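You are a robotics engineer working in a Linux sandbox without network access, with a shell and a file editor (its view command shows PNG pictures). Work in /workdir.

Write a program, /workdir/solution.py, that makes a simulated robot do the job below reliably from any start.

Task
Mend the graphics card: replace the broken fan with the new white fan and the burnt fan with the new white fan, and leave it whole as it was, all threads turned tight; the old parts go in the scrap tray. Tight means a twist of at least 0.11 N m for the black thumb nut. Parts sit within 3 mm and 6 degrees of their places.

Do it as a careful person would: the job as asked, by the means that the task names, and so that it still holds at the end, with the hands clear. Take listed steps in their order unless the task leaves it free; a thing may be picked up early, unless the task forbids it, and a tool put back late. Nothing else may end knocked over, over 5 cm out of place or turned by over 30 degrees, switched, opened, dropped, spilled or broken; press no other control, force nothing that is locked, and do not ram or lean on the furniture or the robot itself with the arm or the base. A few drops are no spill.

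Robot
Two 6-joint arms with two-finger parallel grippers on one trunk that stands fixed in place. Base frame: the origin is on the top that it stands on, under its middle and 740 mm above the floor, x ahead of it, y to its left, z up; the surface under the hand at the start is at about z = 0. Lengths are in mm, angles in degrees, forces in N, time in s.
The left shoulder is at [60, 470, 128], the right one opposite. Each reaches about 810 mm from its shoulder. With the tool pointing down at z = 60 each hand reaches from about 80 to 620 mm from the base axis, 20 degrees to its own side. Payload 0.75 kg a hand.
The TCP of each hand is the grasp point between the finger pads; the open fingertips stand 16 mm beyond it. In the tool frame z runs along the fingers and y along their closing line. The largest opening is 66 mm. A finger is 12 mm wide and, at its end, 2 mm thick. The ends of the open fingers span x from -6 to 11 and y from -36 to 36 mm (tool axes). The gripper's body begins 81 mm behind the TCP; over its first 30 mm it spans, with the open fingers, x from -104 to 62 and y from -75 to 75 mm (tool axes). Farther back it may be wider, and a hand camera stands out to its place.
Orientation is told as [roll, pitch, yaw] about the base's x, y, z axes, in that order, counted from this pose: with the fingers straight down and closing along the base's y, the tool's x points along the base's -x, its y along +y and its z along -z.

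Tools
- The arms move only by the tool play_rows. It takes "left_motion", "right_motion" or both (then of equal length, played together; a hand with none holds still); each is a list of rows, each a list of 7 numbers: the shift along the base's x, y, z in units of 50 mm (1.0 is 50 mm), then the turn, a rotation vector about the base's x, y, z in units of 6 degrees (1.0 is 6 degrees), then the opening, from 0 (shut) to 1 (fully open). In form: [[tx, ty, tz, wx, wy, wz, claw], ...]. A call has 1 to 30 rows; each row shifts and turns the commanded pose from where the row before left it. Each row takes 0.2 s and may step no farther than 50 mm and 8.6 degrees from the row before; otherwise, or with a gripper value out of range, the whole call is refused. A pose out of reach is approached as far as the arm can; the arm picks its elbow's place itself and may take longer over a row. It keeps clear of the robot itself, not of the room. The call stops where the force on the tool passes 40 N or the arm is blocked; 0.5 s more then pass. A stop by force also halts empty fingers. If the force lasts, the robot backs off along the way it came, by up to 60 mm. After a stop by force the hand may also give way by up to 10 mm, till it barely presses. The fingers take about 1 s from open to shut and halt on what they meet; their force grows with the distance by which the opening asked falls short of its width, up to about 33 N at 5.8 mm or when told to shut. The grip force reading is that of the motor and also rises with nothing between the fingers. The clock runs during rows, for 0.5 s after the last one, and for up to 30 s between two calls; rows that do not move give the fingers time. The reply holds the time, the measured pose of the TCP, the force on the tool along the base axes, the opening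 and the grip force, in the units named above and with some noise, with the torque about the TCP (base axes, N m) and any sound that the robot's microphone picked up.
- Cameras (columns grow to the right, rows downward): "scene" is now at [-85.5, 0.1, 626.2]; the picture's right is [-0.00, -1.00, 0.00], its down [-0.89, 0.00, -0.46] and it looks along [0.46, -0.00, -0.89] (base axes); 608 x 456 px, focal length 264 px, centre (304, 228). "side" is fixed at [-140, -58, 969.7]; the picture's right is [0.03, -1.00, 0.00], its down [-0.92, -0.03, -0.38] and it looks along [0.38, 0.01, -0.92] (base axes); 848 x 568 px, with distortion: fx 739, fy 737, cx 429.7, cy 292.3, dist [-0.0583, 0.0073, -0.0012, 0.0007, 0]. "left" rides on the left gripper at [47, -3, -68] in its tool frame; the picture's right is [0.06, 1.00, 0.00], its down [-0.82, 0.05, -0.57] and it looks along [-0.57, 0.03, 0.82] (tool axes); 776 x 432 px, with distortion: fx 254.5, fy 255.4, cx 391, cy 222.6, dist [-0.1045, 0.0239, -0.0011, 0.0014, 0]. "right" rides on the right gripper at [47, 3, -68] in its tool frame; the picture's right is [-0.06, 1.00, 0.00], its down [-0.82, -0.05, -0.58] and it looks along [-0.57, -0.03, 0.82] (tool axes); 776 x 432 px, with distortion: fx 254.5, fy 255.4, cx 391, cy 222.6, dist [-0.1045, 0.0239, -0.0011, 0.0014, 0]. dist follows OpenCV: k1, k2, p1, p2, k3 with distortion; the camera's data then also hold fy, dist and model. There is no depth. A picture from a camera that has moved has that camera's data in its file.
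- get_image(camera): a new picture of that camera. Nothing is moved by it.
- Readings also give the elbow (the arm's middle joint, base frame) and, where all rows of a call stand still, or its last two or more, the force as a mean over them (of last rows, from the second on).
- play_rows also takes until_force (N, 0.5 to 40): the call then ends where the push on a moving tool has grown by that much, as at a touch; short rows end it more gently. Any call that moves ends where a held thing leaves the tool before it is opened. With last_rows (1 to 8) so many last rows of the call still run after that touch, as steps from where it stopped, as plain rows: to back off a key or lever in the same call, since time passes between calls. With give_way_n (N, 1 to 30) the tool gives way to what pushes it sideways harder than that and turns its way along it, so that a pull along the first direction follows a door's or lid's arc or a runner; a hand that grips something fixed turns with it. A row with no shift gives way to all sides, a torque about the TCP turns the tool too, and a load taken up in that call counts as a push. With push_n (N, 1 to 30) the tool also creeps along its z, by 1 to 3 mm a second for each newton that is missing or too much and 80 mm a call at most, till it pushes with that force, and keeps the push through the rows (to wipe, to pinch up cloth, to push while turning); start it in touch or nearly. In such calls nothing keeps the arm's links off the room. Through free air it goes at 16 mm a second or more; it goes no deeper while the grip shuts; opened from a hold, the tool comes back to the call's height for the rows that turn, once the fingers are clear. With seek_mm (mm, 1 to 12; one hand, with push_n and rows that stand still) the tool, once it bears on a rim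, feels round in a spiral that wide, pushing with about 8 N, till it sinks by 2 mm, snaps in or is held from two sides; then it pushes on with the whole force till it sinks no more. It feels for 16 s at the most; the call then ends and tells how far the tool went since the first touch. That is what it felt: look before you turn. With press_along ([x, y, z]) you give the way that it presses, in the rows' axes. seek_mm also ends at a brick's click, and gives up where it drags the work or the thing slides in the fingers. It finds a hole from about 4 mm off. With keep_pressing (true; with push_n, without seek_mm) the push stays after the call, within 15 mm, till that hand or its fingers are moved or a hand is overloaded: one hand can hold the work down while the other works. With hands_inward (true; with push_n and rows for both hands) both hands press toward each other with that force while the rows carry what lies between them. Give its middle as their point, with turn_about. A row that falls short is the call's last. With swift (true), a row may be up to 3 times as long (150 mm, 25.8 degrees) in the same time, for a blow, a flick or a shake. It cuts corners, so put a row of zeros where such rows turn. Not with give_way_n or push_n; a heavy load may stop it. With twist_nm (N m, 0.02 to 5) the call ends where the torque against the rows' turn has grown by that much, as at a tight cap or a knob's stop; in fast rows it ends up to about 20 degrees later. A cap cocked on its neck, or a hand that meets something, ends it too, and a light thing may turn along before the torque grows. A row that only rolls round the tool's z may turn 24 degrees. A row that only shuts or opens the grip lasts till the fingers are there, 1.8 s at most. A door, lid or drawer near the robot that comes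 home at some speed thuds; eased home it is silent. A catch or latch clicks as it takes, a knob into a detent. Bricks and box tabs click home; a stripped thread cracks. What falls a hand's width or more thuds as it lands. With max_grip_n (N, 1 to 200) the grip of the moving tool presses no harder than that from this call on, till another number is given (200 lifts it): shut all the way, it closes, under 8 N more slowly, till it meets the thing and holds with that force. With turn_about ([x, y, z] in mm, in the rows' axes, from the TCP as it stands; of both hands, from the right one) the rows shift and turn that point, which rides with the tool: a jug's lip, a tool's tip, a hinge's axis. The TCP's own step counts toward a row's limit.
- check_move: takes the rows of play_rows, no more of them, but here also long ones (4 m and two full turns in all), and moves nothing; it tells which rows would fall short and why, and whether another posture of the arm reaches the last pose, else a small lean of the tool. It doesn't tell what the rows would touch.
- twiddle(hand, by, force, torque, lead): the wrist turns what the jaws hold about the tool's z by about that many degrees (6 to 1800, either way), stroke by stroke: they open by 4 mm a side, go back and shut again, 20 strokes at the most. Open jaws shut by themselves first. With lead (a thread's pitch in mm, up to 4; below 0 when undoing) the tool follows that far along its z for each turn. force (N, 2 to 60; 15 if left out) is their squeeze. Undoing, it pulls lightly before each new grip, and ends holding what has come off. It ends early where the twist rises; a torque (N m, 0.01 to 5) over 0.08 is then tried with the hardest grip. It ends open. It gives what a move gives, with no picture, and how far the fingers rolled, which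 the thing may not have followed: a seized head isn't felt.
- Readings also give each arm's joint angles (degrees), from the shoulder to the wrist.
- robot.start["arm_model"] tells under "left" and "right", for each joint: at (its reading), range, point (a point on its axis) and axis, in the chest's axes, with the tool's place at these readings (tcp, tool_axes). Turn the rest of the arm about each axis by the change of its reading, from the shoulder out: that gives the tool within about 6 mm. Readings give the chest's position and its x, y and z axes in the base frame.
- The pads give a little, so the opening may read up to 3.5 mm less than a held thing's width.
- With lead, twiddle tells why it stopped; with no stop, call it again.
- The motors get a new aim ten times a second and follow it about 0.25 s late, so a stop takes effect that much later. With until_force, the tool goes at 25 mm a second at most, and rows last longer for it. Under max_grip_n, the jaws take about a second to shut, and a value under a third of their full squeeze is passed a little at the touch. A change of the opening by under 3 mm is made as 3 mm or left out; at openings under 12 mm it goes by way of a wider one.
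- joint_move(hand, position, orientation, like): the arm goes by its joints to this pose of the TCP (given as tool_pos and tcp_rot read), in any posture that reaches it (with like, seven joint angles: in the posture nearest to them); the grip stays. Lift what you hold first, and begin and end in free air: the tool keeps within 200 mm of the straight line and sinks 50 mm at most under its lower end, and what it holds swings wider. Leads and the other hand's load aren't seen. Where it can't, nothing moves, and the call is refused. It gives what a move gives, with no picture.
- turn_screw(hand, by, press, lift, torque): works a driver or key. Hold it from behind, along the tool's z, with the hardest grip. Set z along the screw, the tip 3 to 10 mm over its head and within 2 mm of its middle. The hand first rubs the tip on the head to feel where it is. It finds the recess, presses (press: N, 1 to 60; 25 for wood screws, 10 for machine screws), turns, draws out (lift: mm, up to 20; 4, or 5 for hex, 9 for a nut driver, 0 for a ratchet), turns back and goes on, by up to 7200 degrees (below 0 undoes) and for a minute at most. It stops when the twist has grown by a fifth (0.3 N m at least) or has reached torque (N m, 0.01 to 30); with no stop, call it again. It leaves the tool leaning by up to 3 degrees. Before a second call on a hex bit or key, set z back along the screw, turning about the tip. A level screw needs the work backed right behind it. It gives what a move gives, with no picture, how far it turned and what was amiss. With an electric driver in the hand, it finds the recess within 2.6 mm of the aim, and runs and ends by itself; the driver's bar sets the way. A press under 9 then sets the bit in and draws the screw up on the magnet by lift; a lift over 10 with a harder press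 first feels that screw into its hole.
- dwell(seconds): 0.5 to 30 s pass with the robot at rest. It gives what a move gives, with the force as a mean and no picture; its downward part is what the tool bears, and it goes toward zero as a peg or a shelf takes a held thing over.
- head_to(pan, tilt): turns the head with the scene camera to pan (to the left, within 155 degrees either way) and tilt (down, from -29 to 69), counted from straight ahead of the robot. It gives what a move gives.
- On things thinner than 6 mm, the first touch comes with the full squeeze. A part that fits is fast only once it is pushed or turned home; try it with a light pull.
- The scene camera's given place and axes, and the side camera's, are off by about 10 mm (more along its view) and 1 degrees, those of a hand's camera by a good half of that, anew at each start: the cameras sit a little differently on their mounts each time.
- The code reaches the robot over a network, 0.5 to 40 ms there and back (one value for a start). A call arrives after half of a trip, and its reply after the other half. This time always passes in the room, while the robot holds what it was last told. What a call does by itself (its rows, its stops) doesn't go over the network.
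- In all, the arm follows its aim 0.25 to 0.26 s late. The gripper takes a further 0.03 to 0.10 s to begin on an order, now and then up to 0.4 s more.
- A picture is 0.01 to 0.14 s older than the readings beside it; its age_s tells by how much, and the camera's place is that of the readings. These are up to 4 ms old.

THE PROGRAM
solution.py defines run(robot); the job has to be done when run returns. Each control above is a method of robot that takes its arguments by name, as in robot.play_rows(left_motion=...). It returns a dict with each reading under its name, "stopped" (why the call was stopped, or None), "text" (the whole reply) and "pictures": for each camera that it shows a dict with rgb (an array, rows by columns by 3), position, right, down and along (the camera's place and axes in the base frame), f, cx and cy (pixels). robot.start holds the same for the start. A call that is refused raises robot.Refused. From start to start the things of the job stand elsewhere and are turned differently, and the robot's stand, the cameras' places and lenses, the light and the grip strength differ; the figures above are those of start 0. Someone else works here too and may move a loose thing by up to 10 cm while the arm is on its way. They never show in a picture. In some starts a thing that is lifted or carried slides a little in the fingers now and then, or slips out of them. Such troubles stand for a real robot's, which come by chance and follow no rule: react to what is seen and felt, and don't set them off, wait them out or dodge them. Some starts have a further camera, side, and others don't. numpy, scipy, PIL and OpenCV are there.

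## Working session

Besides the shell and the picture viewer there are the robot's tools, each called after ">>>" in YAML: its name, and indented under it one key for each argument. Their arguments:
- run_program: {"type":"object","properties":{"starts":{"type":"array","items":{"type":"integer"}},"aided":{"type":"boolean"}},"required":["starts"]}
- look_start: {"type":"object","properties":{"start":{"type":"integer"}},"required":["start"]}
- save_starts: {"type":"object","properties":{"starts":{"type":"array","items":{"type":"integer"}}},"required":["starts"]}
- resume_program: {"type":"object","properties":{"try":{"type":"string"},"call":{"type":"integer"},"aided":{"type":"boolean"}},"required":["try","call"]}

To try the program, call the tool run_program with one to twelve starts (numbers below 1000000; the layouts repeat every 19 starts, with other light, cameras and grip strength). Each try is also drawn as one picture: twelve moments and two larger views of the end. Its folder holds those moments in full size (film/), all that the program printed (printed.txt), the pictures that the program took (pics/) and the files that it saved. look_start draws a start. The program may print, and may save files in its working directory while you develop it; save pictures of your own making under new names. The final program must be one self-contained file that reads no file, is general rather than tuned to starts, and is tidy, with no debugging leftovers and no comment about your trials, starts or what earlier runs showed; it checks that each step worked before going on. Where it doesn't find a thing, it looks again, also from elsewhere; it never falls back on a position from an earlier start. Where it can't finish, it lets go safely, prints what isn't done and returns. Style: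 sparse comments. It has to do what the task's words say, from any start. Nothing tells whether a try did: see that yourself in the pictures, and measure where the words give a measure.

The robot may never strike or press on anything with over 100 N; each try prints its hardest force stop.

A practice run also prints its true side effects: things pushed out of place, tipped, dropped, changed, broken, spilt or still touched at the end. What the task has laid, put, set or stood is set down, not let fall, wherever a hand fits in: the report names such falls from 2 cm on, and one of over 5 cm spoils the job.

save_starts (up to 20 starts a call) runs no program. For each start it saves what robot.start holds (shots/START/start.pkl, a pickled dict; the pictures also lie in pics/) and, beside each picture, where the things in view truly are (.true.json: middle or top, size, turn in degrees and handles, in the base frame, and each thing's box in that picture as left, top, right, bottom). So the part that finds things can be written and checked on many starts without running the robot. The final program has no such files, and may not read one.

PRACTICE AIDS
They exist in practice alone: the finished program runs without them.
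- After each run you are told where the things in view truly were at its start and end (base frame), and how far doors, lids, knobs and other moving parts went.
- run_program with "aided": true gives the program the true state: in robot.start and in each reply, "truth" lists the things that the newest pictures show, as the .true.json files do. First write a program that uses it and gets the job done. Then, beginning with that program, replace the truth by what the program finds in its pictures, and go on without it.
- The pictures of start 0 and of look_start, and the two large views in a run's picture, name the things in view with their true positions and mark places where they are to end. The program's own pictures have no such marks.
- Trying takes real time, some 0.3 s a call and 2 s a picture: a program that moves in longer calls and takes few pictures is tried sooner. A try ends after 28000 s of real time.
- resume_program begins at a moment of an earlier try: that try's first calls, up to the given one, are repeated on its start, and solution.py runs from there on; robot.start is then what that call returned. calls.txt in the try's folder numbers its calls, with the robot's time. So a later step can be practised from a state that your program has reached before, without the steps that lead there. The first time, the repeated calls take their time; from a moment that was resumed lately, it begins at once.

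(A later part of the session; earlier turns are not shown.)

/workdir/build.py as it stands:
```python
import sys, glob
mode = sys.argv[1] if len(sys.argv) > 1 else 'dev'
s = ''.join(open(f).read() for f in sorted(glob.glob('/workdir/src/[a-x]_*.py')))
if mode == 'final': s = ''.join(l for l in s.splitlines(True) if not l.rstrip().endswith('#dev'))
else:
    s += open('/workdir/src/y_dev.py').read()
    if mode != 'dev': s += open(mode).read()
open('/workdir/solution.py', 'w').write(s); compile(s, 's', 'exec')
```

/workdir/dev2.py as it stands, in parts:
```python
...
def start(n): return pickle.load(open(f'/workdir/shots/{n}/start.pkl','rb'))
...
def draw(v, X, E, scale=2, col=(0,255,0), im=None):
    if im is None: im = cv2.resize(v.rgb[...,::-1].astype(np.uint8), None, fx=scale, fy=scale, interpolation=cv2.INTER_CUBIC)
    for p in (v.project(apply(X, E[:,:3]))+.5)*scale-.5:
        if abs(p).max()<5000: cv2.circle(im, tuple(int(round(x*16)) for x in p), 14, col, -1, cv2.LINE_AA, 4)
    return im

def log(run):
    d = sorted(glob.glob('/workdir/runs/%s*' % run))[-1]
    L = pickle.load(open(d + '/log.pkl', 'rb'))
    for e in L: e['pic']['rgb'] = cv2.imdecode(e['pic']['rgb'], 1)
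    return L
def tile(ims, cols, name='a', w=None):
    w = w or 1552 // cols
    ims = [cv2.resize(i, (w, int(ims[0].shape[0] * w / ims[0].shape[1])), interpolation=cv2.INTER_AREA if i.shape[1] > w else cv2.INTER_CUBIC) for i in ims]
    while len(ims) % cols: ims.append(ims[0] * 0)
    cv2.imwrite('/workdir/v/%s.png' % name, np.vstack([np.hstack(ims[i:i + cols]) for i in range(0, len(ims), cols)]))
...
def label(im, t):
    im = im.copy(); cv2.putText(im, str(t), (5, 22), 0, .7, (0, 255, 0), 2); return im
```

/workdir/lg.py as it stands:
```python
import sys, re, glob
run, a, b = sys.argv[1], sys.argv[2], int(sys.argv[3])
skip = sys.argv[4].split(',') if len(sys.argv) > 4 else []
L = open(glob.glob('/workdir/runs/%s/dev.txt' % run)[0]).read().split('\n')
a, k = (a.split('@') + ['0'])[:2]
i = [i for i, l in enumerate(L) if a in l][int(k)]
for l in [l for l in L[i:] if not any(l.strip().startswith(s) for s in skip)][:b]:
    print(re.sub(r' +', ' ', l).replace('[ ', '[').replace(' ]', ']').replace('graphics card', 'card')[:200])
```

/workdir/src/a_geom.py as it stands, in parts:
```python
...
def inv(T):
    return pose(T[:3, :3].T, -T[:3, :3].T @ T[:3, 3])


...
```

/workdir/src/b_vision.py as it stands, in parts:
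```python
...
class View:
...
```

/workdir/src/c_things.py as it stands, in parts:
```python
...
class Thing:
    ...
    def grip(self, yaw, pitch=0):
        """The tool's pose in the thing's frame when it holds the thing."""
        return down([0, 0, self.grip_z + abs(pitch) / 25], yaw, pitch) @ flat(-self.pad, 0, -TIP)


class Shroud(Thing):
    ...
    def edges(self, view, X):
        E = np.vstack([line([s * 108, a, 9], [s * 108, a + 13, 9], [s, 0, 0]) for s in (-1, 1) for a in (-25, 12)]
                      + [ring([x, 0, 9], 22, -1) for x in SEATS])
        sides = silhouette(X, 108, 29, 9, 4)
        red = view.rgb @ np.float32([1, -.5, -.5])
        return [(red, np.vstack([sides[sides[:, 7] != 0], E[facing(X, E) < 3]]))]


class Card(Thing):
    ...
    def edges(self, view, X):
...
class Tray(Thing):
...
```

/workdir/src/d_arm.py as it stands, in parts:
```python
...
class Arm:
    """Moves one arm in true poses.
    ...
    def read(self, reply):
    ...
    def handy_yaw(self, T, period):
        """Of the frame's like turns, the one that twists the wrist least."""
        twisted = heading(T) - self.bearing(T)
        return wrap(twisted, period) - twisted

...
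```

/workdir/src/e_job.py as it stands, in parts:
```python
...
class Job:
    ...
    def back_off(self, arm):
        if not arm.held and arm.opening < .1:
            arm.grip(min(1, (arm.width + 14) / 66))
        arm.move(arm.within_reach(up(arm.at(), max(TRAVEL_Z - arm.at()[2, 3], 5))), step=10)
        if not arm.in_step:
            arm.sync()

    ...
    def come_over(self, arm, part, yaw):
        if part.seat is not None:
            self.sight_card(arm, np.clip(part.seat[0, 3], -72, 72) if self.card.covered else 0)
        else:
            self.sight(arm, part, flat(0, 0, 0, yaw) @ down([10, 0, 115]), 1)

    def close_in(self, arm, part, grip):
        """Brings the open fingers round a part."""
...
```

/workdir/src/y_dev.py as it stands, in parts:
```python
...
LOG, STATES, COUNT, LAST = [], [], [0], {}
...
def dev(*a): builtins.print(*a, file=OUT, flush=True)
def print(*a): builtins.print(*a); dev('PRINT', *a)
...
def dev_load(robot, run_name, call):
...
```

```bash
cd /workdir && python3 lg.py 031_start12 'look' 100 look,settle,inspect
```

```text
 hover [-1.1 -1.31 7.51 -2.1 1.87 -0.04] F [-0.5, 1.9, 0.7] tq 0.05 ([152.0, -28.0, 60.0], 4, -94.0, [158.0, 28.0, 36.0], -94.0)
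 sunk [0.06 -1.01 5.11 -2.1 1.67 -0.03] F [-0.2, 4.2, 3.4] tq -0.02 ([153.0, -30.0, 58.0], 3, -94.0, [158.0, 28.0, 36.0], -94.0)
 lean [0.96 0.35 3.19 -1.89 1.66 -0.13] F [-0.7, 3.1, 6.7] tq 0.06 ([154.0, -31.0, 56.0], 3, -94.0, [158.0, 28.0, 36.0], -94.0)
 lean [0.94 0.51 3.07 -1.7 1.67 -0.13] F [-1.7, 7.5, 6.9] tq 0.02 ([154.0, -31.0, 56.0], 3, -94.0, [158.0, 28.0, 36.0], -94.0)
 turn +1.0 [1.01 0.5 3.17 -1.7 1.77 0.06] F [-1.7, 9.5, 4.2] tq -0.25 ([154.0, -31.0, 56.0], 3, -94.0, [158.0, 28.0, 36.0], -94.0)
 turn -1.5 [0.77 0.69 3.18 -1.78 1.86 -0.54] F [-2.6, 3.3, 8.7] tq 0.68 ([154.0, -30.0, 56.0], 3, -94.0, [158.0, 28.0, 36.0], -94.0)
 turn +1.5 [0.95 0.39 3.18 -1.7 1.97 0.05] F [0.9, -0.4, 8.7] tq -0.33 ([154.0, -31.0, 56.0], 3, -94.0, [158.0, 28.0, 36.0], -94.0)
 turn -1.5 [0.7 0.53 3.17 -1.68 2.06 -0.75] F [-3.3, 7.6, 7.2] tq 0.42 ([154.0, -30.0, 56.0], 3, -95.0, [158.0, 28.0, 36.0], -94.0)
 relax [0.62 0.47 3.49 -1.87 2.05 -0.95] F [-0.3, 2.0, 0.0] tq 0.03 ([154.0, -30.0, 56.0], 3, -95.0, [158.0, 28.0, 36.0], -94.0)
 hover [-0.78 -1.23 6.18 -1.71 1.99 -0.04] F [-0.9, 0.1, 1.3] tq 0.04 ([152.0, -29.0, 59.0], 3, -94.0, [158.0, 28.0, 36.0], -94.0)
 sunk [0. -0.93 5.36 -1.6 1.69 -0.03] F [-1.0, 5.1, 2.8] tq -0.03 ([153.0, -30.0, 58.0], 3, -94.0, [158.0, 28.0, 36.0], -94.0)
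 lean [0.93 0.56 2.93 -1.3 1.59 -0.12] F [-0.2, -3.3, 8.2] tq 0.04 ([154.0, -31.0, 56.0], 3, -94.0, [158.0, 28.0, 36.0], -94.0)
 lean [0.92 0.63 2.9 -1.1 1.59 -0.23] F [-1.7, 4.7, 7.1] tq 0.20 ([154.0, -31.0, 55.0], 2, -94.0, [158.0, 28.0, 36.0], -94.0)
 turn +1.0 [0.87 0.68 2.88 -0.91 1.69 -0.04] F [1.3, 0.2, 9.4] tq -0.18 ([154.0, -31.0, 55.0], 2, -94.0, [158.0, 28.0, 36.0], -94.0)
 turn -1.5 [0.66 0.41 2.88 -0.88 1.78 -0.74] F [-2.6, 8.8, 5.2] tq 0.47 ([154.0, -30.0, 55.0], 2, -95.0, [158.0, 28.0, 36.0], -94.0)
 turn +1.5 [0.81 0.28 2.75 -0.52 1.91 0.25] F [-1.0, 9.1, 4.3] tq -0.23 ([154.0, -30.0, 55.0], 2, -93.0, [158.0, 28.0, 36.0], -94.0)
 turn -1.5 [0.46 0.52 2.84 -0.49 1.98 -0.75] F [-3.3, 9.4, 3.3] tq 0.23 ([154.0, -30.0, 55.0], 2, -95.0, [158.0, 28.0, 36.0], -94.0)
 relax [0.54 0.44 2.74 -0.48 2.08 -0.96] F [-0.2, 1.5, -1.3] tq 0.08 ([154.0, -30.0, 55.0], 2, -95.0, [158.0, 28.0, 36.0], -94.0)
 hover [-1.17 -0.74 6.88 -2.08 2.3 0.08] F [0.8, -4.5, 2.2] tq 0.11 ([153.0, -28.0, 59.0], 4, -94.0, [158.0, 28.0, 36.0], -94.0)
 sunk [-1.26 -0.84 6.88 -2.08 2.3 -0.02] F [0.3, -2.1, 7.5] tq 0.20 ([153.0, -28.0, 59.0], 4, -94.0, [158.0, 28.0, 36.0], -94.0)
 lean [1.09 0.31 4.93 -1.67 1.9 -0.33] F [-0.7, 2.9, 1.5] tq 0.09 ([154.0, -31.0, 57.0], 3, -94.0, [158.0, 28.0, 36.0], -94.0)
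 lean [1.06 0.78 3.3 -1.47 1.9 -0.32] F [-0.4, 1.6, 8.1] tq 0.18 ([154.0, -31.0, 56.0], 3, -94.0, [158.0, 28.0, 36.0], -94.0)
 turn +1.0 [1.12 0.77 3.31 -1.48 2. -0.13] F [-1.9, 8.5, 4.3] tq -0.07 ([154.0, -31.0, 56.0], 3, -94.0, [158.0, 28.0, 36.0], -94.0)
 turn -1.5 [0.78 0.54 3.43 -1.65 2.19 -0.93] F [-1.3, 2.5, 8.2] tq 0.72 ([154.0, -30.0, 56.0], 3, -95.0, [158.0, 28.0, 36.0], -94.0)
 turn +1.5 [1.08 0.3 3.4 -1.38 2.21 -0.14] F [-0.3, 3.0, 5.3] tq -0.05 ([154.0, -31.0, 56.0], 3, -94.0, [158.0, 28.0, 36.0], -94.0)
 turn -1.5 [0.8 0.61 3.41 -1.45 2.39 -0.94] F [-2.6, 9.6, 4.9] tq 0.58 ([154.0, -30.0, 56.0], 3, -95.0, [158.0, 28.0, 36.0], -94.0)
 relax [0.8 0.51 3.41 -1.45 2.39 -0.94] F [-0.1, -0.3, -2.4] tq 0.24 ([154.0, -30.0, 56.0], 3, -95.0, [158.0, 28.0, 36.0], -94.0)
 hover [-1.26 -1.21 6.62 -1.81 2.21 -0.08] F [-0.8, -1.1, -0.2] tq 0.07 ([152.0, -28.0, 59.0], 4, -94.0, [158.0, 28.0, 36.0], -94.0)
 sunk [-0.92 -1.17 6.52 -1.81 2.11 -0.18] F [-1.3, 9.2, 5.9] tq 0.01 ([152.0, -28.0, 59.0], 4, -94.0, [158.0, 28.0, 36.0], -94.0)
 lean [1.03 0.88 3.16 -1.3 1.81 -0.28] F [-0.6, 1.7, 8.5] tq 0.24 ([154.0, -31.0, 56.0], 3, -94.0, [158.0, 28.0, 36.0], -94.0)
 lean [1.02 0.85 3.13 -1.1 1.81 -0.39] F [-1.2, 5.4, 8.7] tq 0.21 ([154.0, -31.0, 56.0], 3, -94.0, [158.0, 28.0, 36.0], -94.0)
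 turn +1.0 [1.18 0.83 3.01 -0.81 1.92 -0.1] F [-1.8, 8.6, 4.5] tq -0.09 ([154.0, -31.0, 56.0], 3, -94.0, [158.0, 28.0, 36.0], -94.0)
 turn -1.5 [0.77 0.63 3.11 -0.89 2. -1.] F [-3.7, 9.3, 5.8] tq 0.53 ([154.0, -30.0, 56.0], 3, -95.0, [158.0, 28.0, 36.0], -94.0)
 turn +1.5 [0.97 0.47 3.1 -0.71 2.01 -0.41] F [-0.9, 6.0, 5.5] tq -0.07 ([154.0, -31.0, 56.0], 3, -94.0, [158.0, 28.0, 36.0], -94.0)
 turn -1.5 [0.82 0.7 3.09 -0.69 2.1 -1.01] F [-2.4, 9.5, 3.6] tq 0.71 ([154.0, -30.0, 56.0], 3, -95.0, [158.0, 28.0, 36.0], -94.0)
 relax [0.78 0.7 3.1 -0.69 2.2 -1.02] F [-0.7, 7.2, -3.0] tq 0.23 ([154.0, -30.0, 56.0], 3, -95.0, [158.0, 28.0, 36.0], -94.0)
 hover [-1.28 -0.89 6.87 -1.74 1.88 -0.1] F [-1.6, 7.4, 0.3] tq 0.09 ([153.0, -28.0, 59.0], 3, -94.0, [158.0, 28.0, 36.0], -94.0)
 sunk [0.86 0.61 3.18 -1.74 1.78 -0.09] F [-0.1, 4.4, 4.5] tq 0.04 ([154.0, -30.0, 56.0], 3, -94.0, [158.0, 28.0, 36.0], -94.0)
 lean [1.28 0.94 3.15 -1.44 1.88 -0.11] F [-2.6, 5.2, 10.4] tq 0.37 ([154.0, -31.0, 56.0], 3, -94.0, [158.0, 28.0, 36.0], -94.0)
 lean [1.3 1.05 3.15 -1.44 2.08 -0.21] F [-3.5, 17.1, 7.0] tq 0.29 ([154.0, -31.0, 56.0], 3, -94.0, [158.0, 28.0, 36.0], -94.0)
 turn +1.0 [1.26 1.07 3.04 -1.34 2.18 -0.12] F [-2.8, 12.7, 8.0] tq -0.11 ([154.0, -31.0, 56.0], 3, -94.0, [158.0, 28.0, 36.0], -94.0)
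 turn -1.5 [0.96 0.77 3.15 -1.41 2.27 -0.92] F [-4.2, 14.6, 7.6] tq 0.70 ([154.0, -30.0, 56.0], 3, -95.0, [158.0, 28.0, 36.0], -94.0)
 turn +1.5 [1.18 0.29 3.14 -1.24 2.29 -0.13] F [-2.5, 12.1, 7.7] tq -0.11 ([154.0, -31.0, 56.0], 3, -94.0, [158.0, 28.0, 36.0], -94.0)
 turn -1.5 [0.83 0.59 3.24 -1.32 2.37 -0.93] F [-2.9, 12.8, 8.5] tq 0.64 ([154.0, -30.0, 56.0], 3, -95.0, [158.0, 28.0, 36.0], -94.0)
 relax [0.83 0.6 3.14 -1.31 2.37 -1.02] F [-1.2, 5.2, 1.5] tq 0.17 ([154.0, -30.0, 56.0], 3, -95.0, [158.0, 28.0, 36.0], -94.0)
```

```bash
cd /workdir && cat > t3.py <<'EOF'
exec(open('dev2.py').read())
L = log('030_start10')
ims=[]
for i in (22,32,43,45):
    e=L[i]; v=View(e['pic'])
    im = v.rgb[...,::-1].astype(np.uint8).copy()
    if 'T' in e:
        X = inv(e['at']@e['M'])@e['T']
        im = draw(v, X, Tray('t').edges(v,X)[0][1], scale=1)
    ims.append(label(cv2.resize(im,(776,432)),i))
tile(ims,2)
EOF
python3 t3.py; python3 lg.py 030_start8 'STEP put_on_nut 99@1' 60 twist,call,over | cut -c1-170
```

```text
STEP put_on_nut 99 t 661.8 396.3
 look #65 left thumb nut s=0.98 [0. 2. 0.] 36 1.00 off [-0.06 0.02 0.51 -0.63 1.38 -2.19] T [154.47 -17.85 -0.09 -79.89 0.]
 look #66 left thumb nut s=1.02 [-3. 1. 0.] 35 0.97 off [-0.07 0.04 0.53 -0.64 1.42 -2.19] T [154.33 -17.3 -0.13 -79.89 0.]
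 settle 1 [0.82 0.47 0.67 -0.28 -0.09 0.2]
 settle 2 [0.36 -0.16 0.38 -0.59 0.1 0.18]
 look #67 left card s=0.80 [-4. 0. 0.] 54 1.00 off [-0.08 0.03 0.47 -0.62 1.3 -2.19] T [217.96 166.36 -0. -80.69 0.]
 look #68 left card s=0.79 [0. 2. -2.] 48 1.00 off [-0.09 -0.01 0.41 -0.6 1.14 -2.19] T [218.3 165.49 -0. -80.69 0.]
 NOT SEEN card [(0.79, array([0., 2., -2.]))]
 candidates card [(0.87, array([218., 166.]))]
 look #70 left card s=0.79 [0. 2. -2.] 57 0.97 off [-0.09 -0.02 0.41 -0.66 1.16 -2.2] T [218.44 164.57 -0.01 -80.76 0.]
 inspect thumb nut [-0.26 0.07 0.29 -0.02 -0. -0.] 20 0.95
 settle 2 [-0.13 -0. -1.01 0.4 -0.76 0.59]
 settle 4 [0.08 0.19 0.07 0.22 -0.89 -0.01]
 settle 7 [0.28 -0.22 -0.55 0.01 0.12 -0.04]
 settle 1 [0.31 0.02 -0.61 -0.54 -0.2 -0.04]
 settle 4 [-0.07 -0.36 0.02 -0.26 0.47 -0.06]
 settle 9 [0.05 0.37 0.85 0.08 -0.19 0.47]
 settle 4 [0.24 0.43 0.3 -0.42 0.22 0.25]
 settle 7 [-0.03 -0.39 -0.12 0.37 0.4 -0.05]
 held fast 0.0496171847878486
 settle 7 [0.35 0.26 -1.2 -0.49 -1.33 0.09]
 settle 5 [-0.06 -0.17 -0.58 -0.19 -0.3 0.09]
 settle 1 [-0.07 -0.04 0.07 0.33 -0.17 -0.3]
 settle 1 [-0.29 -0.35 1. 0.7 0.29 -0.32]
 settle 11 [-1.43 -0.34 1.54 -0.04 -2.07 -0.31]
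 settle 11 [-1.78 -0.59 0.41 0.53 -2.45 -0.36]
 settle 11 [-1.63 -0.47 -0.64 0.95 -2.84 -0.35]
PRINT put_on_nut: the fingers did not close on the thumb nut
STEP put_on_nut 99 t 871.0 396.3
 look #72 left card s=0.78 [-4. -4. -2.] 81 1.00 off [-0.01 0. 0.4 -1.01 0.89 -2.18] T [215.54 165.88 -0.01 -82.9 0.]
 look #73 left card s=0.78 [-2. 0. 0.] 61 1.00 off [-0.06 0.01 0.36 -0.94 0.87 -2.2] T [215.11 165.91 -0.01 -82.88 0.]
 settle 10 [0.11 -0.98 0.56 -0.26 -0.84 -0.14]
 settle 11 [-0.16 0.44 0.6 0.06 -1.05 -0.1]
 settle 2 [-0.16 0.24 -0.19 0.37 -0.37 0.1]
```

View /workdir/v/a.png

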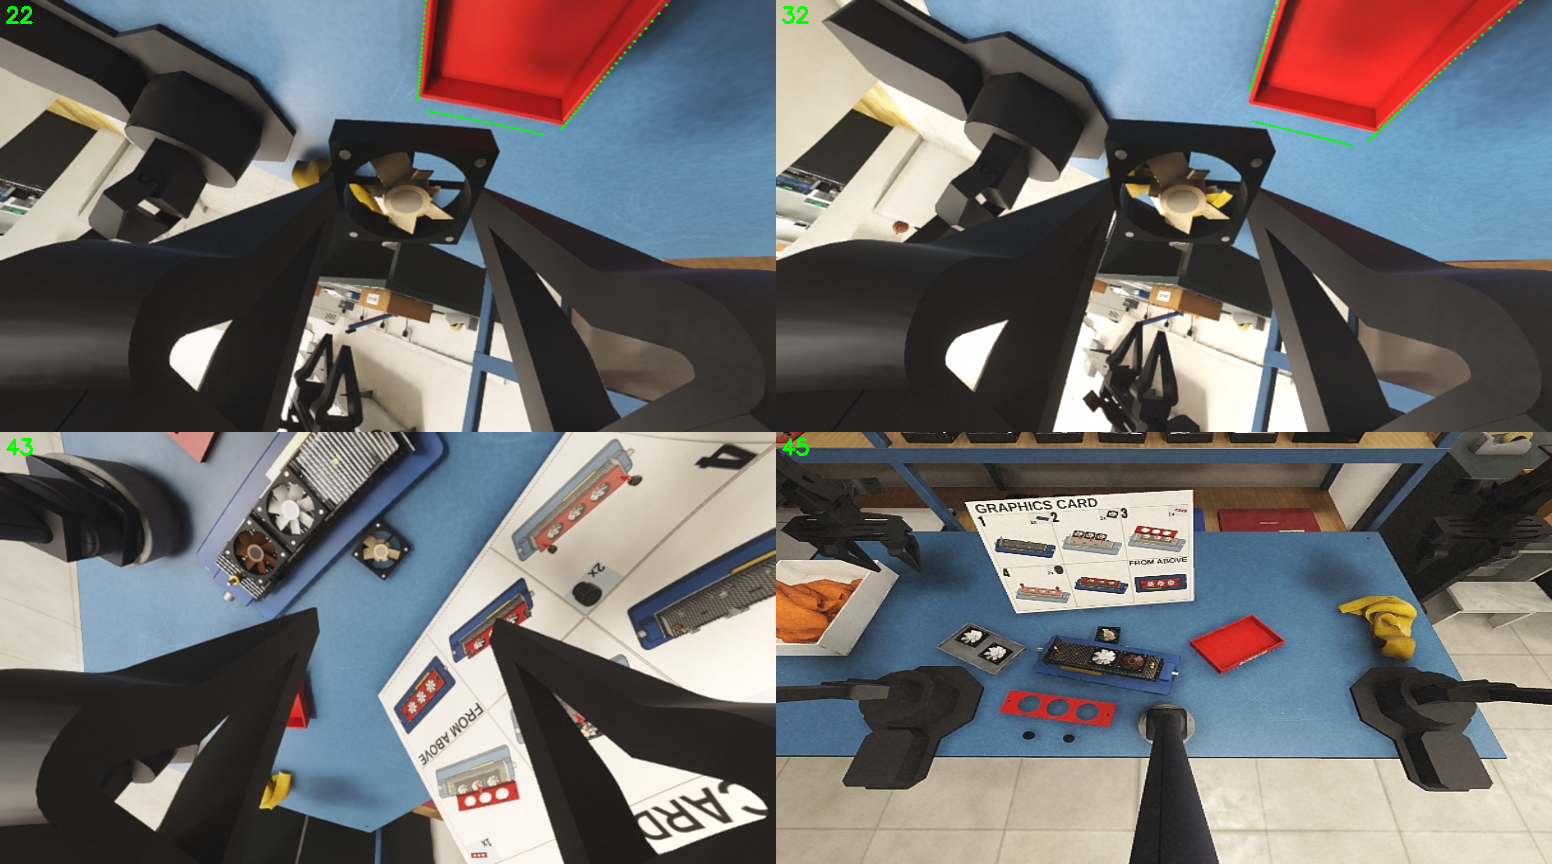

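```bash
cd /workdir && grep -A1 "STEP put_on_nut" runs/030_start8/dev.txt | tr '\n' ' '; cat > exp.py <<'EOF'


def main(robot):
    global VERBOSE
    VERBOSE = True
    job, name, args = dev_load(robot, '030_start8', CALL)
    arm = job.arms[0]
    dev('drag', arm.drag.T, np.sqrt(arm.drag_P[:, 0, 0]), np.sqrt(arm.drag_P[:, 1, 1]))
    nut = job.nuts[99]
    for k in range(3):
        yaw = arm.handy_yaw(nut.T, 1)
        job.come_over(arm, nut, yaw)
        try: job.close_in(arm, nut, nut.grip(yaw))
        except Trouble as t: print(t)
        dev('drag', arm.drag.T, np.sqrt(arm.drag_P[:, 0, 0]), np.sqrt(arm.drag_P[:, 1, 1]), arm.q)
        job.back_off(arm)
EOF
c=$(grep -A1 "STEP put_on_nut 99" runs/030_start8/dev.txt | awk '/call/{print $2; exit}'); echo; echo $c; sed -i "s/CALL/$c/" exp.py; python3 build.py exp.py
```

```text
STEP put_on_nut -99 t 476.7 396.3    call 365 -- STEP put_on_nut -99 t 486.3 396.3    call 374 -- STEP put_on_nut 99 t 643.4 396.3    call 513 -- STEP put_on_nut 99 t 661.8 396.3    call 530 -- STEP put_on_nut 99 t 871.0 396.3    call 717 
513
```

>>> resume_program:
  try: "030_start8"
  call: 513
  aided: true

```text
start 8: the program ran to its end; ended at 692 s after 45 calls; force stops 0; side effects: none; picture: runs/032_start8/film.png
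truly, at the start (base frame, mm): clamped graphics card middle [223.0, 162.0, 36.0], turned -81.0 degrees; white fan middle [239.0, 488.0, 10.0], turned -27.0 degrees; white fan middle [223.0, 162.0, 54.0], turned -81.0 degrees; white fan middle [226.0, 404.0, 10.0], turned -90.0 degrees; red shroud middle [223.0, 162.0, 59.0], turned -81.0 degrees; black thumb nut middle [208.0, 260.0, 72.0], turned -81.0 degrees; black thumb nut middle [238.0, 64.0, 72.0], turned -81.0 degrees; broken fan middle [214.0, 219.0, 54.0], turned -81.0 degrees; burnt fan middle [232.0, 105.0, 54.0], turned -81.0 degrees; vga scrap top [249.0, -144.0, 4.0], turned -79.0 degrees; yellow cloth middle [293.0, -487.0, 18.0], its own corners [[178.0, -502.0, 2.0], [280.0, -482.0, 1.0], [345.0, -409.0, 6.0], [255.0, -539.0, 2.0]], 22% lying open; graphics card leaflet middle [488.0, 141.0, 133.0], turned -102.0 degrees; spares tray middle [226.0, 446.0, 6.0], turned -90.0 degrees; scrap tray middle [249.0, -144.0, 14.0], turned -79.0 degrees
truly, at the end (base frame, mm): clamped graphics card middle [222.0, 162.0, 36.0], turned -81.0 degrees; white fan middle [213.0, 220.0, 54.0], turned -81.0 degrees; white fan middle [222.0, 162.0, 54.0], turned -81.0 degrees; white fan middle [231.0, 105.0, 54.0], turned -81.0 degrees; red shroud middle [222.0, 162.0, 59.0], turned -81.0 degrees; black thumb nut middle [206.0, 260.0, 72.0], turned -19.0 degrees; black thumb nut middle [157.0, -23.0, 9.0], turned -14.0 degrees; broken fan middle [249.0, -124.0, 10.0], turned -79.0 degrees; burnt fan middle [255.0, -181.0, 10.0], turned -79.0 degrees; vga scrap top [249.0, -144.0, 4.0], turned -79.0 degrees; scrap tray middle [249.0, -144.0, 14.0], turned -79.0 degrees; yellow cloth middle [293.0, -487.0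, 18.0], its own corners [[178.0, -502.0, 2.0], [280.0, -482.0, 1.0], [345.0, -409.0, 6.0], [255.0, -539.0, 2.0]], 22% lying open; graphics card leaflet middle [488.0, 141.0, 133.0], turned -102.0 degrees
```

```bash
cd /workdir && python3 lg.py 032_start8 'drag' 50 look
```

```text
drag [[-0.3 0.67 0.47 0.86 0.14 -0.42]
 [0.28 0.49 0.49 0.06 0.06 0.19]] [0.06 0.07 0.1 0.05 0.05 0.08] [0.02 0.02 0.03 0. 0. 0.03]
 nudge [1.93 -2.81 6.08 -1.46 -2.13 1.14] [0.61 -0.75 0. -1.88 -0.49 2.42] [-0.61 0.7 -0.03 1.99 1.26 -2.12]
 nudge [2.88 -5.28 5.41 -2.11 -2.38 0.82] [0.61 -0.69 0. -1.97 -1.23 2.11] [-0.63 0.68 -0.03 1.97 1.35 -1.92]
 nudge [2.79 -5.6 5.2 -2.2 -2.4 0.61] [0.63 -0.67 0. -1.97 -1.32 1.92] [-0.43 0.57 0.04 0.53 -0.32 -0.63]
 nudge [-1.7 -0.32 4.75 -0.83 -0.72 0.02] [0. -0.56 0. 0.49 0.29 -0.16] [-0.01 0.55 -0.18 0.06 0.09 -0.26]
 nudge [0.15 -0.34 3.75 -0.92 -1.26 0.23] [0. -0.45 0. -0.02 0.13 0.24] [0.03 0.31 -0.09 0.01 -0. 0.]
 settle 6 [-0.33 0. -2.06 0.82 1.23 -0.03]
 nudge [-0.45 2.29 -3.78 -0.1 -1.01 0.33] [0. -0.37 1.44 0.01 -1.37 0.3] [0. 0.08 -0.52 -0.02 0.14 -0.23]
 nudge [-0.46 2.22 -1.83 0.49 -0.87 0.25] [0. 0. 0.38 0. 0.02 0.24] [-0.04 -0.14 0.21 -0.1 0.02 0.06]
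 nudge [-0.45 -1.13 -0.2 -0.02 -0.88 -0.06] [0. 0. 0. 0.2 -0.27 -0.14] [-0. -0. -0.07 -0.2 -0.15 -0.17]
 nudge [-0.88 0.8 -0.54 0.47 -0.78 0.25] [0. 0. 0. 0.2 0.26 0.17] [0.05 -0.03 0.05 -0.1 0.11 0.25]
 nudge [0.26 -0.6 -0.58 0.11 -0.95 -0.16] [0. 0. 0. -0.04 -0.17 -0.15] [-0.01 0. -0.03 0.04 0.29 0.14]
 nudge [0.27 -0.92 -0.69 0.01 -0.98 -0.16] [0. 0. 0. -0.02 -0.26 -0.16] [-0.01 -0.02 0.02 0. -0.25 0.24]
 nudge [-0.26 0.81 -0.74 0.5 -0.86 -0.25] [0. 0. 0. 0.02 0.22 -0.26] [-0.02 0. -0.03 -0.01 -0.19 -0.17]
 nudge [-0.35 0.81 -0.84 0.49 -0.87 0.15] [0. 0. 0. 0.05 0.23 0.13] [0.01 0. 0. -0.04 0.36 -0.01]
 nudge [0.28 -1.35 -0.8 -0.09 -1.01 0.04] [0. 0. 0. 0. -0.37 0.03] [0.01 -0.02 -0.07 -0.01 0.25 0.08]
 settle 9 [-0.16 0.49 1.28 -0.1 0.96 0.06]
drag [[0.51 -0.58 0.81 -1.22 -1.19 1.64]
 [0.28 0.49 0.49 0.06 0.06 0.19]] [0.08 0.07 0.13 0.04 0.04 0.08] [0.02 0.02 0.03 0. 0. 0.03] [78.69 35.08 77.33 1.69 65.98 1.56]
 nudge [0.28 -1.08 0.71 -0.33 -0.13 0.16] [0. 0. 0. -0.02 -0.3 0.17] [-0.01 -0.02 0.08 0.01 0.24 0.13]
 nudge [0.18 -1.28 0.91 -0.33 -0.13 -0.14] [0. 0. 0. 0.02 -0.34 -0.15] [-0.04 0.03 -0.06 0.22 0.57 -0.18]
 nudge [0.76 -1.72 0.89 -0.48 -0.38 0.07] [0. 0. 0. -0.12 -0.49 0.11] [0.07 0.02 0.01 -0.16 -0.13 0.56]
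 settle 4 [0.05 -0.43 -1.05 -0.06 0.02 0.44]
 settle 0 [-0.09 -0.08 0.29 -0.05 0.19 0.03]
drag [[0.49 -0.21 0.78 -1.24 -1.04 1.81]
 [0.28 0.52 0.46 0.06 0.06 0.2]] [0.11 0.07 0.1 0.05 0.04 0.08] [0.02 0.02 0.03 0. 0. 0.03] [79.08 34.99 77.62 0.79 65.49 2.21]
 settle 1 [-0.17 0.55 1.95 -0.19 -0.02 -0.1]
 nudge [0.46 -1.38 -2.71 0.26 -0.01 0.11] [0. 0.32 0. -0.06 -0.56 0.13] [0.02 -0.15 -0.04 -0.1 -0.07 0.35]
 nudge [-0.3 0.73 -1.45 0.72 0.22 -0.29] [0. 0.17 0. 0.04 0.11 -0.3] [-0.03 -0.09 -0.03 0.08 -0.07 0.02]
 nudge [-0.05 0.61 -0.86 0.65 0.09 -0.08] [0. 0. 0. -0.02 0.16 -0.08] [-0.03 0. 0.02 0.01 -0.39 0.05]
 nudge [-0.46 1.26 -0.74 0.84 0.13 -0.08] [0. 0. 0. 0.06 0.35 -0.1] [0.03 -0.02 0.04 -0.03 0.23 0.03]
 nudge [0.37 -0.99 -0.71 0.26 -0.01 0.01] [0. 0. 0. -0.05 -0.28 0.03] [-0.01 0.04 -0.07 -0.07 0.31 0.21]
 nudge [-0.16 -0.9 -0.71 0.24 0.1 -0.19] [0. 0. 0. 0.1 -0.23 -0.23] [-0. -0. 0. -0.1 0.23 0.23]
 nudge [-0.16 -0.9 -0.71 0.24 0.1 -0.19] [0. 0. 0. 0.1 -0.23 -0.23] [0.02 0.01 -0.02 -0.11 -0.07 0.15]
 settle 7 [0.28 -0.28 0.68 -0.53 -0.16 0.09]
drag [[0.51 -0.3 1.37 -1.18 -1.51 1.68]
 [0.28 0.54 0.43 0.06 0.06 0.22]] [0.11 0.07 0.11 0.04 0.04 0.08] [0.02 0.02 0.03 0. 0. 0.03] [79.13 34.55 78.4 0.53 64.47 2.45]
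```

```bash
cd /workdir && grep -h "TEXT\|FORCE" runs/030_*/dev.txt | cut -c1-220 | head -20; cat > t3.py <<'EOF'
exec(open('dev2.py').read())
import io
class U(pickle.Unpickler):
    def persistent_load(s, k): return None if k in('robot','view') else globals()[k]
for run in ('030_start8','030_start18', '030_start5'):
  print(run)
  for c,n,b in pickle.load(open('runs/%s/states.pkl'%run,'rb')):
    job,name,args=U(io.BytesIO(b)).load()
    if c>25: print(c,n, job.arms[0].drag[:,0], job.arms[1].drag[:,0], np.array(job.arms[0].joints).round())
EOF
python3 t3.py
```

```text
   FORCE 278.5 [3.7, 9.5, 19.9]
   FORCE 301.0 [-0.7, 7.3, 22.6]
   TEXT 389.8 heard: thud | stopped in row 11 (left hand): the held thing left the tool; the commanded pose is now the measured one
   FORCE 285.3 [0.0, 9.0, 21.3]
   FORCE 415.7 [-6.0, -6.0, 22.1]
   FORCE 330.3 [-8.3, -9.5, 30.3]
   FORCE 281.4 [0.4, 10.9, 21.5]
030_start8
29 choose_spots [ 0.07 -0.21  0.27 -0.1  -0.12 -0.06] [ 0.29 -0.59 -0.05 -0.07  0.36  0.32] [ 61.  -6.   0. 116.   0.  69. -18.]
29 take_off_nut [ 0.07 -0.21  0.27 -0.1  -0.12 -0.06] [ 0.29 -0.59 -0.05 -0.07  0.36  0.32] [ 61.  -6.   0. 116.   0.  69. -18.]
109 take_off_nut [-0.08 -0.25  0.19  0.11 -0.2  -0.29] [ 0.29 -0.59 -0.05 -0.07  0.36  0.32] [103.  -0.   0. 128.   1.  47.   1.]
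187 take_off_shroud [ 0.12  0.03 -0.17 -0.07  0.32 -0.26] [ 0.29 -0.59 -0.05 -0.07  0.36  0.32] [79. 33.  0. 77.  0. 67.  1.]
205 scrap_fan [-0.12  0.16 -0.13  0.09  0.27 -0.17] [ 0.29 -0.59 -0.05 -0.07  0.36  0.32] [ 87.  -0.   0. 130.   0.  49.   9.]
230 fit_fan [-0.04 -0.02  0.69  0.07 -0.05  0.18] [ 0.29 -0.59 -0.05 -0.07  0.36  0.32] [72. 53.  0. 43.  3. 73. -5.]
261 scrap_fan [-0.05 -0.12  0.31 -0.17 -0.04  0.16] [ 0.29 -0.59 -0.05 -0.07  0.36  0.32] [ 60.  -8.   0. 118.   0.  68. -19.]
290 fit_fan [-0.27 -0.14  0.24 -0.17 -0.01  0.16] [-0.13 -0.28 -0.05  0.25  0.15 -0.4 ] [  7. -22.   0. 110.   0.  91.   9.]
336 put_on_shroud [ 0.23 -0.77  1.55 -0.99 -1.9   1.49] [ 0.38 -0.35  0.04 -0.17  0.06  0.2 ] [ 64.   7.   0. 103.   1.  70. -15.]
365 put_on_nut [ 0.57 -0.39  1.42 -1.04 -2.02  1.7 ] [ 0.38 -0.35  0.04 -0.17  0.06  0.2 ] [ 62.   2.   0. 114.   2.  59. -18.]
374 put_on_nut [ 0.57 -0.24  1.17 -1.13 -1.34  2.2 ] [ 0.38 -0.35  0.04 -0.17  0.06  0.2 ] [103.  -7.   0. 117.   1.  69.   2.]
513 put_on_nut [-0.3   0.67  0.47  0.86  0.14 -0.42] [ 0.38 -0.35  0.04 -0.17  0.06  0.2 ] [ 55. -15.   0. 129.   1.  66. -88.]
530 put_on_nut [ 0.5  -0.7   1.11 -1.22 -1.14  1.88] [ 0.38 -0.35  0.04 -0.17  0.06  0.2 ] [78. 31.  0. 64.  3. 84.  1.]
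717 put_on_nut [-0.96  0.2   0.2  -0.03  0.16  0.18] [ 0.38 -0.35  0.04 -0.17  0.06  0.2 ] [ 68.  17.   0.  86.  -3.  74. 147.]
030_start18
29 choose_spots [ 0.13  0.48 -0.32 -0.09  0.4   0.31] [ 0.02  0.11 -0.1  -0.1   0.07  0.16] [  8. -23.   0. 111.  -2.  92.   8.]
29 take_off_nut [ 0.13  0.48 -0.32 -0.09  0.4   0.31] [ 0.02  0.11 -0.1  -0.1   0.07  0.16] [  8. -23.   0. 111.  -2.  92.   8.]
116 take_off_nut [-0.04 -0.17  0.11  0.11 -0.1  -0.56] [-0.33 -0.14  0.48 -0.1  -0.19 -0.18] [78. 24.  0. 93. -2. 63.  0.]
199 take_off_shroud [-0.7  -0.47  0.07  0.07  0.13 -0.58] [ 0.07 -0.05 -0.02  0.11  0.1   0.02] [  8. -22.   0. 110.  -2.  93.   8.]
220 scrap_fan [-0.7  -0.47  0.07  0.07  0.13 -0.58] [ 0.16 -0.4   0.2  -0.13  0.03  0.09] [  8. -22.   0. 110.  -2.  93.   8.]
244 fit_fan [-0.7  -0.47  0.07  0.07  0.13 -0.58] [-0.13 -0.26  0.12 -0.1  -0.16  0.12] [  8. -22.   0. 110.  -2.  93.   8.]
278 scrap_fan [-0.11 -0.03 -0.    0.1  -0.25 -0.55] [-0.49 -0.26  0.13 -0.1  -0.02 -0.23] [ 69.  45.   0.  41.  -2.  92. -24.]
303 fit_fan [-0.58  0.62 -0.05  0.15 -0.28 -0.5 ] [-0.05 -0.38  0.32  0.05 -0.1   0.2 ] [  8. -23.   0. 110.  -2.  92.   8.]
345 put_on_shroud [-0.28 -0.09  0.44  0.2  -0.41 -0.29] [ 0.14 -0.21  0.11  0.05  0.1   0.37] [ 71.  45.   0.  40.  -3.  71. -20.]
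378 put_on_nut [-0.41 -0.09  0.17  0.08 -0.05 -0.35] [ 0.28 -0.18 -0.06  0.11  0.22 -0.12] [  8. -22.   0. 110.  -3.  92.   8.]
493 put_on_nut [-0.09 -0.17  0.46 -0.14  0.09 -0.68] [-0.33 -0.    0.31  0.11 -0.07 -0.1 ] [ 66.  32.   0.  67.  -4.  81. -81.]
030_start5
29 choose_spots [ 0.13 -0.25  0.03 -0.14  0.18  0.13] [ 0.4  -0.25  0.12  0.23  0.14  0.47] [ 80.  25.   0.  74.  -8.  83. -19.]
29 take_off_nut [ 0.13 -0.25  0.03 -0.14  0.18  0.13] [ 0.4  -0.25  0.12  0.23  0.14  0.47] [ 80.  25.   0.  74.  -8.  83. -19.]
100 take_off_nut [-0.06 -0.19  0.06  0.09 -0.22 -0.31] [ 0.4  -0.25  0.12  0.23  0.14  0.47] [ 88.   2.   0. 126.  -8.  51.  -2.]
182 take_off_shroud [-0.13 -0.18  0.16  0.05 -0.26  0.11] [ 0.13 -0.31  0.06  0.1  -0.08  0.  ] [  8. -21.   0. 109.  -8.  94.   5.]
206 scrap_fan [-0.13 -0.18  0.16  0.05 -0.26  0.11] [ 0.07 -0.62  0.4  -0.11 -0.37 -0.14] [  8. -21.   0. 109.  -8.  94.   5.]
234 fit_fan [-0.13 -0.18  0.16  0.05 -0.26  0.11] [ 0.07 -0.41  0.48 -0.05 -0.4   0.03] [  8. -21.   0. 109.  -8.  94.   5.]
269 fit_fan [-0.05 -0.21  0.3   0.05 -0.07 -0.29] [-0.14 -0.33  0.52 -0.05 -0.14 -0.08] [ 79.  23.   0.  77.  -6.  83. -22.]
285 scrap_fan [-0.03 -0.3   0.5   0.03 -0.45 -0.07] [-0.14 -0.33  0.52 -0.05 -0.14 -0.08] [ 80.  23.   0.  78.  -8.  80. -20.]
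314 fit_fan [ 0.3  -0.17  0.19  0.03 -0.18  0.29] [-0.31 -0.13  0.36  0.13 -0.68 -0.4 ] [  8. -22.   0. 110.  -8.  93.   5.]
351 fit_fan [ 0.06 -0.03  0.1   0.03 -0.32 -0.26] [-0.4  -0.38  0.65  0.02 -0.35 -0.42] [ 83.  45.   0.  41.  -7.  90. -18.]
372 fit_fan [ 0.07 -0.32  0.59  0.01 -0.73 -0.19] [-0.4  -0.38  0.65  0.02 -0.35 -0.42] [ 83.  44.   0.  41.  -6.  90. -18.]
390 put_on_shroud [ 0.08 -0.51  1.24 -0.07 -1.07  0.  ] [-0.4  -0.38  0.65  0.02 -0.35 -0.42] [ 82.  41.   0.  48.  -8.  92. -17.]
425 put_on_shroud [ 0.09 -0.12  0.29 -0.07 -0.29  0.34] [-0.29 -0.54  0.66  0.02 -0.47 -0.39] [  8. -22.   0. 111.  -8.  92.   5.]
440 put_on_shroud [ 0.09 -0.12  0.29 -0.07 -0.29  0.34] [-0.23 -0.6   0.83 -0.14 -0.65 -0.09] [  8. -22.   0. 111.  -8.  92.   5.]
462 put_on_shroud [ 0.09 -0.12  0.29 -0.07 -0.29  0.34] [-0.3  -0.42  0.32  0.02 -0.48 -0.41] [  8. -22.   0. 111.  -8.  92.   5.]
481 put_on_nut [ 0.09 -0.12  0.29 -0.07 -0.29  0.34] [-0.32 -0.43  0.4   0.1  -0.4  -0.43] [  8. -22.   0. 111.  -8.  92.   5.]
587 put_on_nut [ 0.15 -0.1   0.52  0.01 -0.4  -0.56] [ 0.03  0.33  0.28  0.08 -0.58  0.19] [ 78.  13.   0.  96.  -9.  70. -97.]
```

```bash
cd /workdir && cat > exp.py <<'EOF'


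def main(robot):
    job, name, args = dev_load(robot, '030_start8', 290)
    play = Arm.play
    def spy(s, aims, opening=None):
        A = np.array(aims)
        play(s, aims, opening)
        dev('      ', s.hand, len(aims), 'p', s.reading[:3, 3].round(), 'q', s.q.round(), 'aim-q', s.aim - s.q, 'rng', A.min(0).round()[1:], A.max(0).round()[1:])
        if COUNT[0] > 322: raise SystemError
    Arm.play = spy
    getattr(job, name)(*args)
EOF
python3 build.py exp.py; python3 - <<'EOF'
exec(open('/workdir/dev2.py').read())
print(start(0)['arm_model']['left']['range'])
EOF
```

```text
[[-175.0, 175.0], [-104.0, 70.0], [0.0, 0.0], [2.0, 178.0], [-175.0, 175.0], [-105.0, 126.0], [-175.0, 175.0]]
```

>>> resume_program:
  try: "030_start8"
  call: 290
  aided: true

```text
start 8: the program ran to its end; ended at 415 s after 21 calls; force stops 0; side effects: none; picture: runs/033_start8/film.png
truly, at the start (base frame, mm): clamped graphics card middle [223.0, 162.0, 36.0], turned -81.0 degrees; white fan middle [239.0, 488.0, 10.0], turned -27.0 degrees; white fan middle [223.0, 162.0, 54.0], turned -81.0 degrees; white fan middle [226.0, 404.0, 10.0], turned -90.0 degrees; red shroud middle [223.0, 162.0, 59.0], turned -81.0 degrees; black thumb nut middle [208.0, 260.0, 72.0], turned -81.0 degrees; black thumb nut middle [238.0, 64.0, 72.0], turned -81.0 degrees; broken fan middle [214.0, 219.0, 54.0], turned -81.0 degrees; burnt fan middle [232.0, 105.0, 54.0], turned -81.0 degrees; vga scrap top [249.0, -144.0, 4.0], turned -79.0 degrees; yellow cloth middle [293.0, -487.0, 18.0], its own corners [[178.0, -502.0, 2.0], [280.0, -482.0, 1.0], [345.0, -409.0, 6.0], [255.0, -539.0, 2.0]], 22% lying open; graphics card leaflet middle [488.0, 141.0, 133.0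], turned -102.0 degrees; spares tray middle [226.0, 446.0, 6.0], turned -90.0 degrees; scrap tray middle [249.0, -144.0, 14.0], turned -79.0 degrees
truly, at the end (base frame, mm): clamped graphics card middle [222.0, 162.0, 36.0], turned -81.0 degrees; white fan middle [214.0, 220.0, 54.0], turned -81.0 degrees; white fan middle [222.0, 162.0, 54.0], turned -81.0 degrees; white fan middle [227.0, 404.0, 10.0], turned -91.0 degrees; red shroud middle [81.0, 180.0, 5.0], turned -81.0 degrees; black thumb nut middle [-6.0, 170.0, 9.0], turned -53.0 degrees; black thumb nut middle [157.0, -23.0, 9.0], turned -14.0 degrees; broken fan middle [249.0, -124.0, 10.0], turned -79.0 degrees; burnt fan middle [255.0, -181.0, 10.0], turned -79.0 degrees; vga scrap top [249.0, -144.0, 4.0], turned -79.0 degrees; spares tray middle [227.0, 446.0, 6.0], turned -91.0 degrees; yellow cloth middle [293.0, -487.0, 18.0], its own corners [[178.0, -502.0, 2.0], [280.0, -482.0, 1.0], [345.0, -409.0, 6.0], [255.0, -539.0, 2.0]], 22% lying open; graphics card leaflet middle [488.0, 141.0, 133.0], turned -102.0 degrees; scrap tray middle [249.0, -144.0, 14.0], turned -79.0 degrees; orange staff t-shirt middle [327.0, 797.0, 48.0], its own corners (two of the hem, then the upper outer ends) [[336.0, 703.0, 8.0], [308.0, 807.0, 6.0], [457.0, 717.0, 16.0], [268.0, 728.0, 5.0]], the middle of its top edge [360.0, 908.0, 8.0], 12% lying open; wash basket middle [350.0, 805.0, 35.0], turned -90.0 degrees
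Traceback (most recent call last):
  File "solution.py", line 1356, in run
    if 'main' in globals(): main(robot)
                            ~~~~^^^^^^^
  File "solution.py", line 1373, in main
    getattr(job, name)(*args)
    ~~~~~~~~~~~~~~~~~~^^^^^^^
  File "solution.py", line 1186, in fit_fan
    self.pick_spare(fan, seat)
    ~~~~~~~~~~~~~~~^^^^^^^^^^^
  File "solution.py", line 1155, in pick_spare
    self.pick(arm, fan, fan.grip(yaw, pitch))
    ~~~~~~~~~^^^^^^^^^^^^^^^^^^^^^^^^^^^^^^^^
  File "solution.py", line 1023, in pick
    self.close_in(arm, part, grip)
    ~~~~~~~~~~~~~^^^^^^^^^^^^^^^^^
  File "solution.py", line 1017, in close_in
    arm.settle(arm.above(goal, hover), side=1, height=2)
    ~~~~~~~~~~^^^^^^^^^^^^^^^^^^^^^^^^^^^^^^^^^^^^^^^^^^
  File "solution.py", line 671, in settle
    raise Trouble('the hand does not get to its place')
<run_path>.Trouble: the hand does not get to its place
```

```bash
cd /workdir && python3 lg.py 033_start8 'p [' 32 look
```

```text
 right 18 p [305. -444. 237.] q [8. -22. 111. -2. 90. 7.] aim-q [0.17 0.03 -1.15 -0.26 0.09 0.53] rng [-25. 110. -2. 47. -58.] [-2. 121. 11. 90. 7.]
 candidates new fan [(1.04, array([207., 382.])), (0.92, array([218., 218.])), (0.91, array([228., 158.])), (0.38, array([55., 217.])), (0.36, array([63., 160.]))]
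 left 8 p [219. 373. 120.] q [31. -31. 139. 1. 70. -12.] aim-q [0.27 -0.11 0.19 -0.21 -0.39 0.37] rng [-33. 115. 0. 70. -12.] [-26. 140. 0. 88. 5.]
 left 10 p [225. 392. 120.] q [25. -32. 140. 1. 70. -63.] aim-q [0.13 0.08 -0.01 -0.2 -0.19 0.29] rng [-34. 137. 0. 70. -63.] [-32. 140. 0. 72. -12.]
 phases [12. 0.9 13.7 24.9]
 plan left 0 -90.29947684067729
 left 4 p [226. 399. 50.] q [23. -24. 150. 1. 52. -66.] aim-q [-0.14 -0.1 0.12 -0.28 -0.13 0.3] rng [-30. 144. 0. 52. -65.] [-24. 150. 0. 64. -64.]
 left 2 p [226. 399. 44.] q [23. -24. 151. 1. 50. -66.] aim-q [0.67 -0.18 1.69 -0.24 -3. 0.65] rng [-24. 153. 0. 47. -65.] [-24. 153. 0. 47. -65.]
 left 2 p [225. 400. 44.] q [22. -24. 151. 1. 50. -66.] aim-q [0.45 -0.25 1.49 -0.03 -2.9 -0.06] rng [-24. 153. 1. 47. -66.] [-24. 153. 1. 47. -64.]
 left 2 p [225. 400. 44.] q [22. -24. 151. 1. 50. -67.] aim-q [0.36 -0.26 1.48 -0.08 -2.97 0.47] rng [-24. 153. 1. 47. -66.] [-24. 153. 1. 47. -65.]
 left 2 p [224. 399. 44.] q [22. -24. 152. 2. 50. -67.] aim-q [0.4 -0.08 1.38 -0.24 -2.98 0.4] rng [-24. 153. 1. 47. -66.] [-24. 153. 1. 47. -65.]
 left 2 p [224. 400. 44.] q [22. -24. 152. 1. 50. -67.] aim-q [0.18 -0.3 1.48 0.09 -3.13 0.67] rng [-24. 153. 2. 47. -67.] [-24. 153. 2. 47. -65.]
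 left 2 p [224. 400. 44.] q [22. -24. 152. 2. 50. -68.] aim-q [0.43 -0.37 1.5 0.01 -3.2 1.08] rng [-24. 153. 2. 47. -67.] [-24. 153. 2. 47. -65.]
 left 2 p [224. 400. 44.] q [21. -24. 151. 2. 50. -69.] aim-q [0.47 -0.38 1.5 -0.15 -3.41 1.61] rng [-24. 153. 2. 47. -67.] [-24. 153. 2. 47. -66.]
 left 2 p [225. 400. 44.] q [21. -24. 152. 2. 50. -69.] aim-q [0.48 -0.36 1.45 0.05 -3.02 1.48] rng [-24. 153. 2. 47. -68.] [-24. 153. 2. 47. -66.]
 left 2 p [222. 401. 42.] q [21. -23. 151. 2. 51. -69.] aim-q [0.19 0.13 0.46 0.27 -2.55 0.52] rng [-23. 151. 2. 49. -68.] [-23. 151. 2. 49. -67.]
 left 2 p [222. 400. 46.] q [21. -23. 150. 2. 53. -69.] aim-q [0.28 -0.3 0.83 -0.04 -3.06 1.27] rng [-23. 151. 2. 50. -68.] [-23. 151. 2. 50. -67.]
 left 2 p [226. 399. 46.] q [23. -24. 151. 1. 50. -67.] aim-q [0.41 -0.36 1.56 -0.12 -3.14 1.91] rng [-25. 153. 0. 47. -65.] [-25. 153. 0. 47. -65.]
 left 2 p [222. 400. 44.] q [23. -22. 150. 1. 52. -66.] aim-q [0.23 0.06 0.81 0.03 -2.98 1.09] rng [-22. 151. 1. 49. -65.] [-22. 151. 1. 49. -64.]
 settle 11 [-3.85 2.44 5.45 1.6 3.53 -0.8]
PRINT Traceback (most recent call last):
 File "solution.py", line 1356, in run
 if 'main' in globals(): main(robot)
 ~~~~^^^^^^^
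 File "solution.py", line 1373, in main
 getattr(job, name)(*args)
 ~~~~~~~~~~~~~~~~~~^^^^^^^
 File "solution.py", line 1186, in fit_fan
 self.pick_spare(fan, seat)
 ~~~~~~~~~~~~~~~^^^^^^^^^^^
 File "solution.py", line 1155, in pick_spare
 self.pick(arm, fan, fan.grip(yaw, pitch))
```

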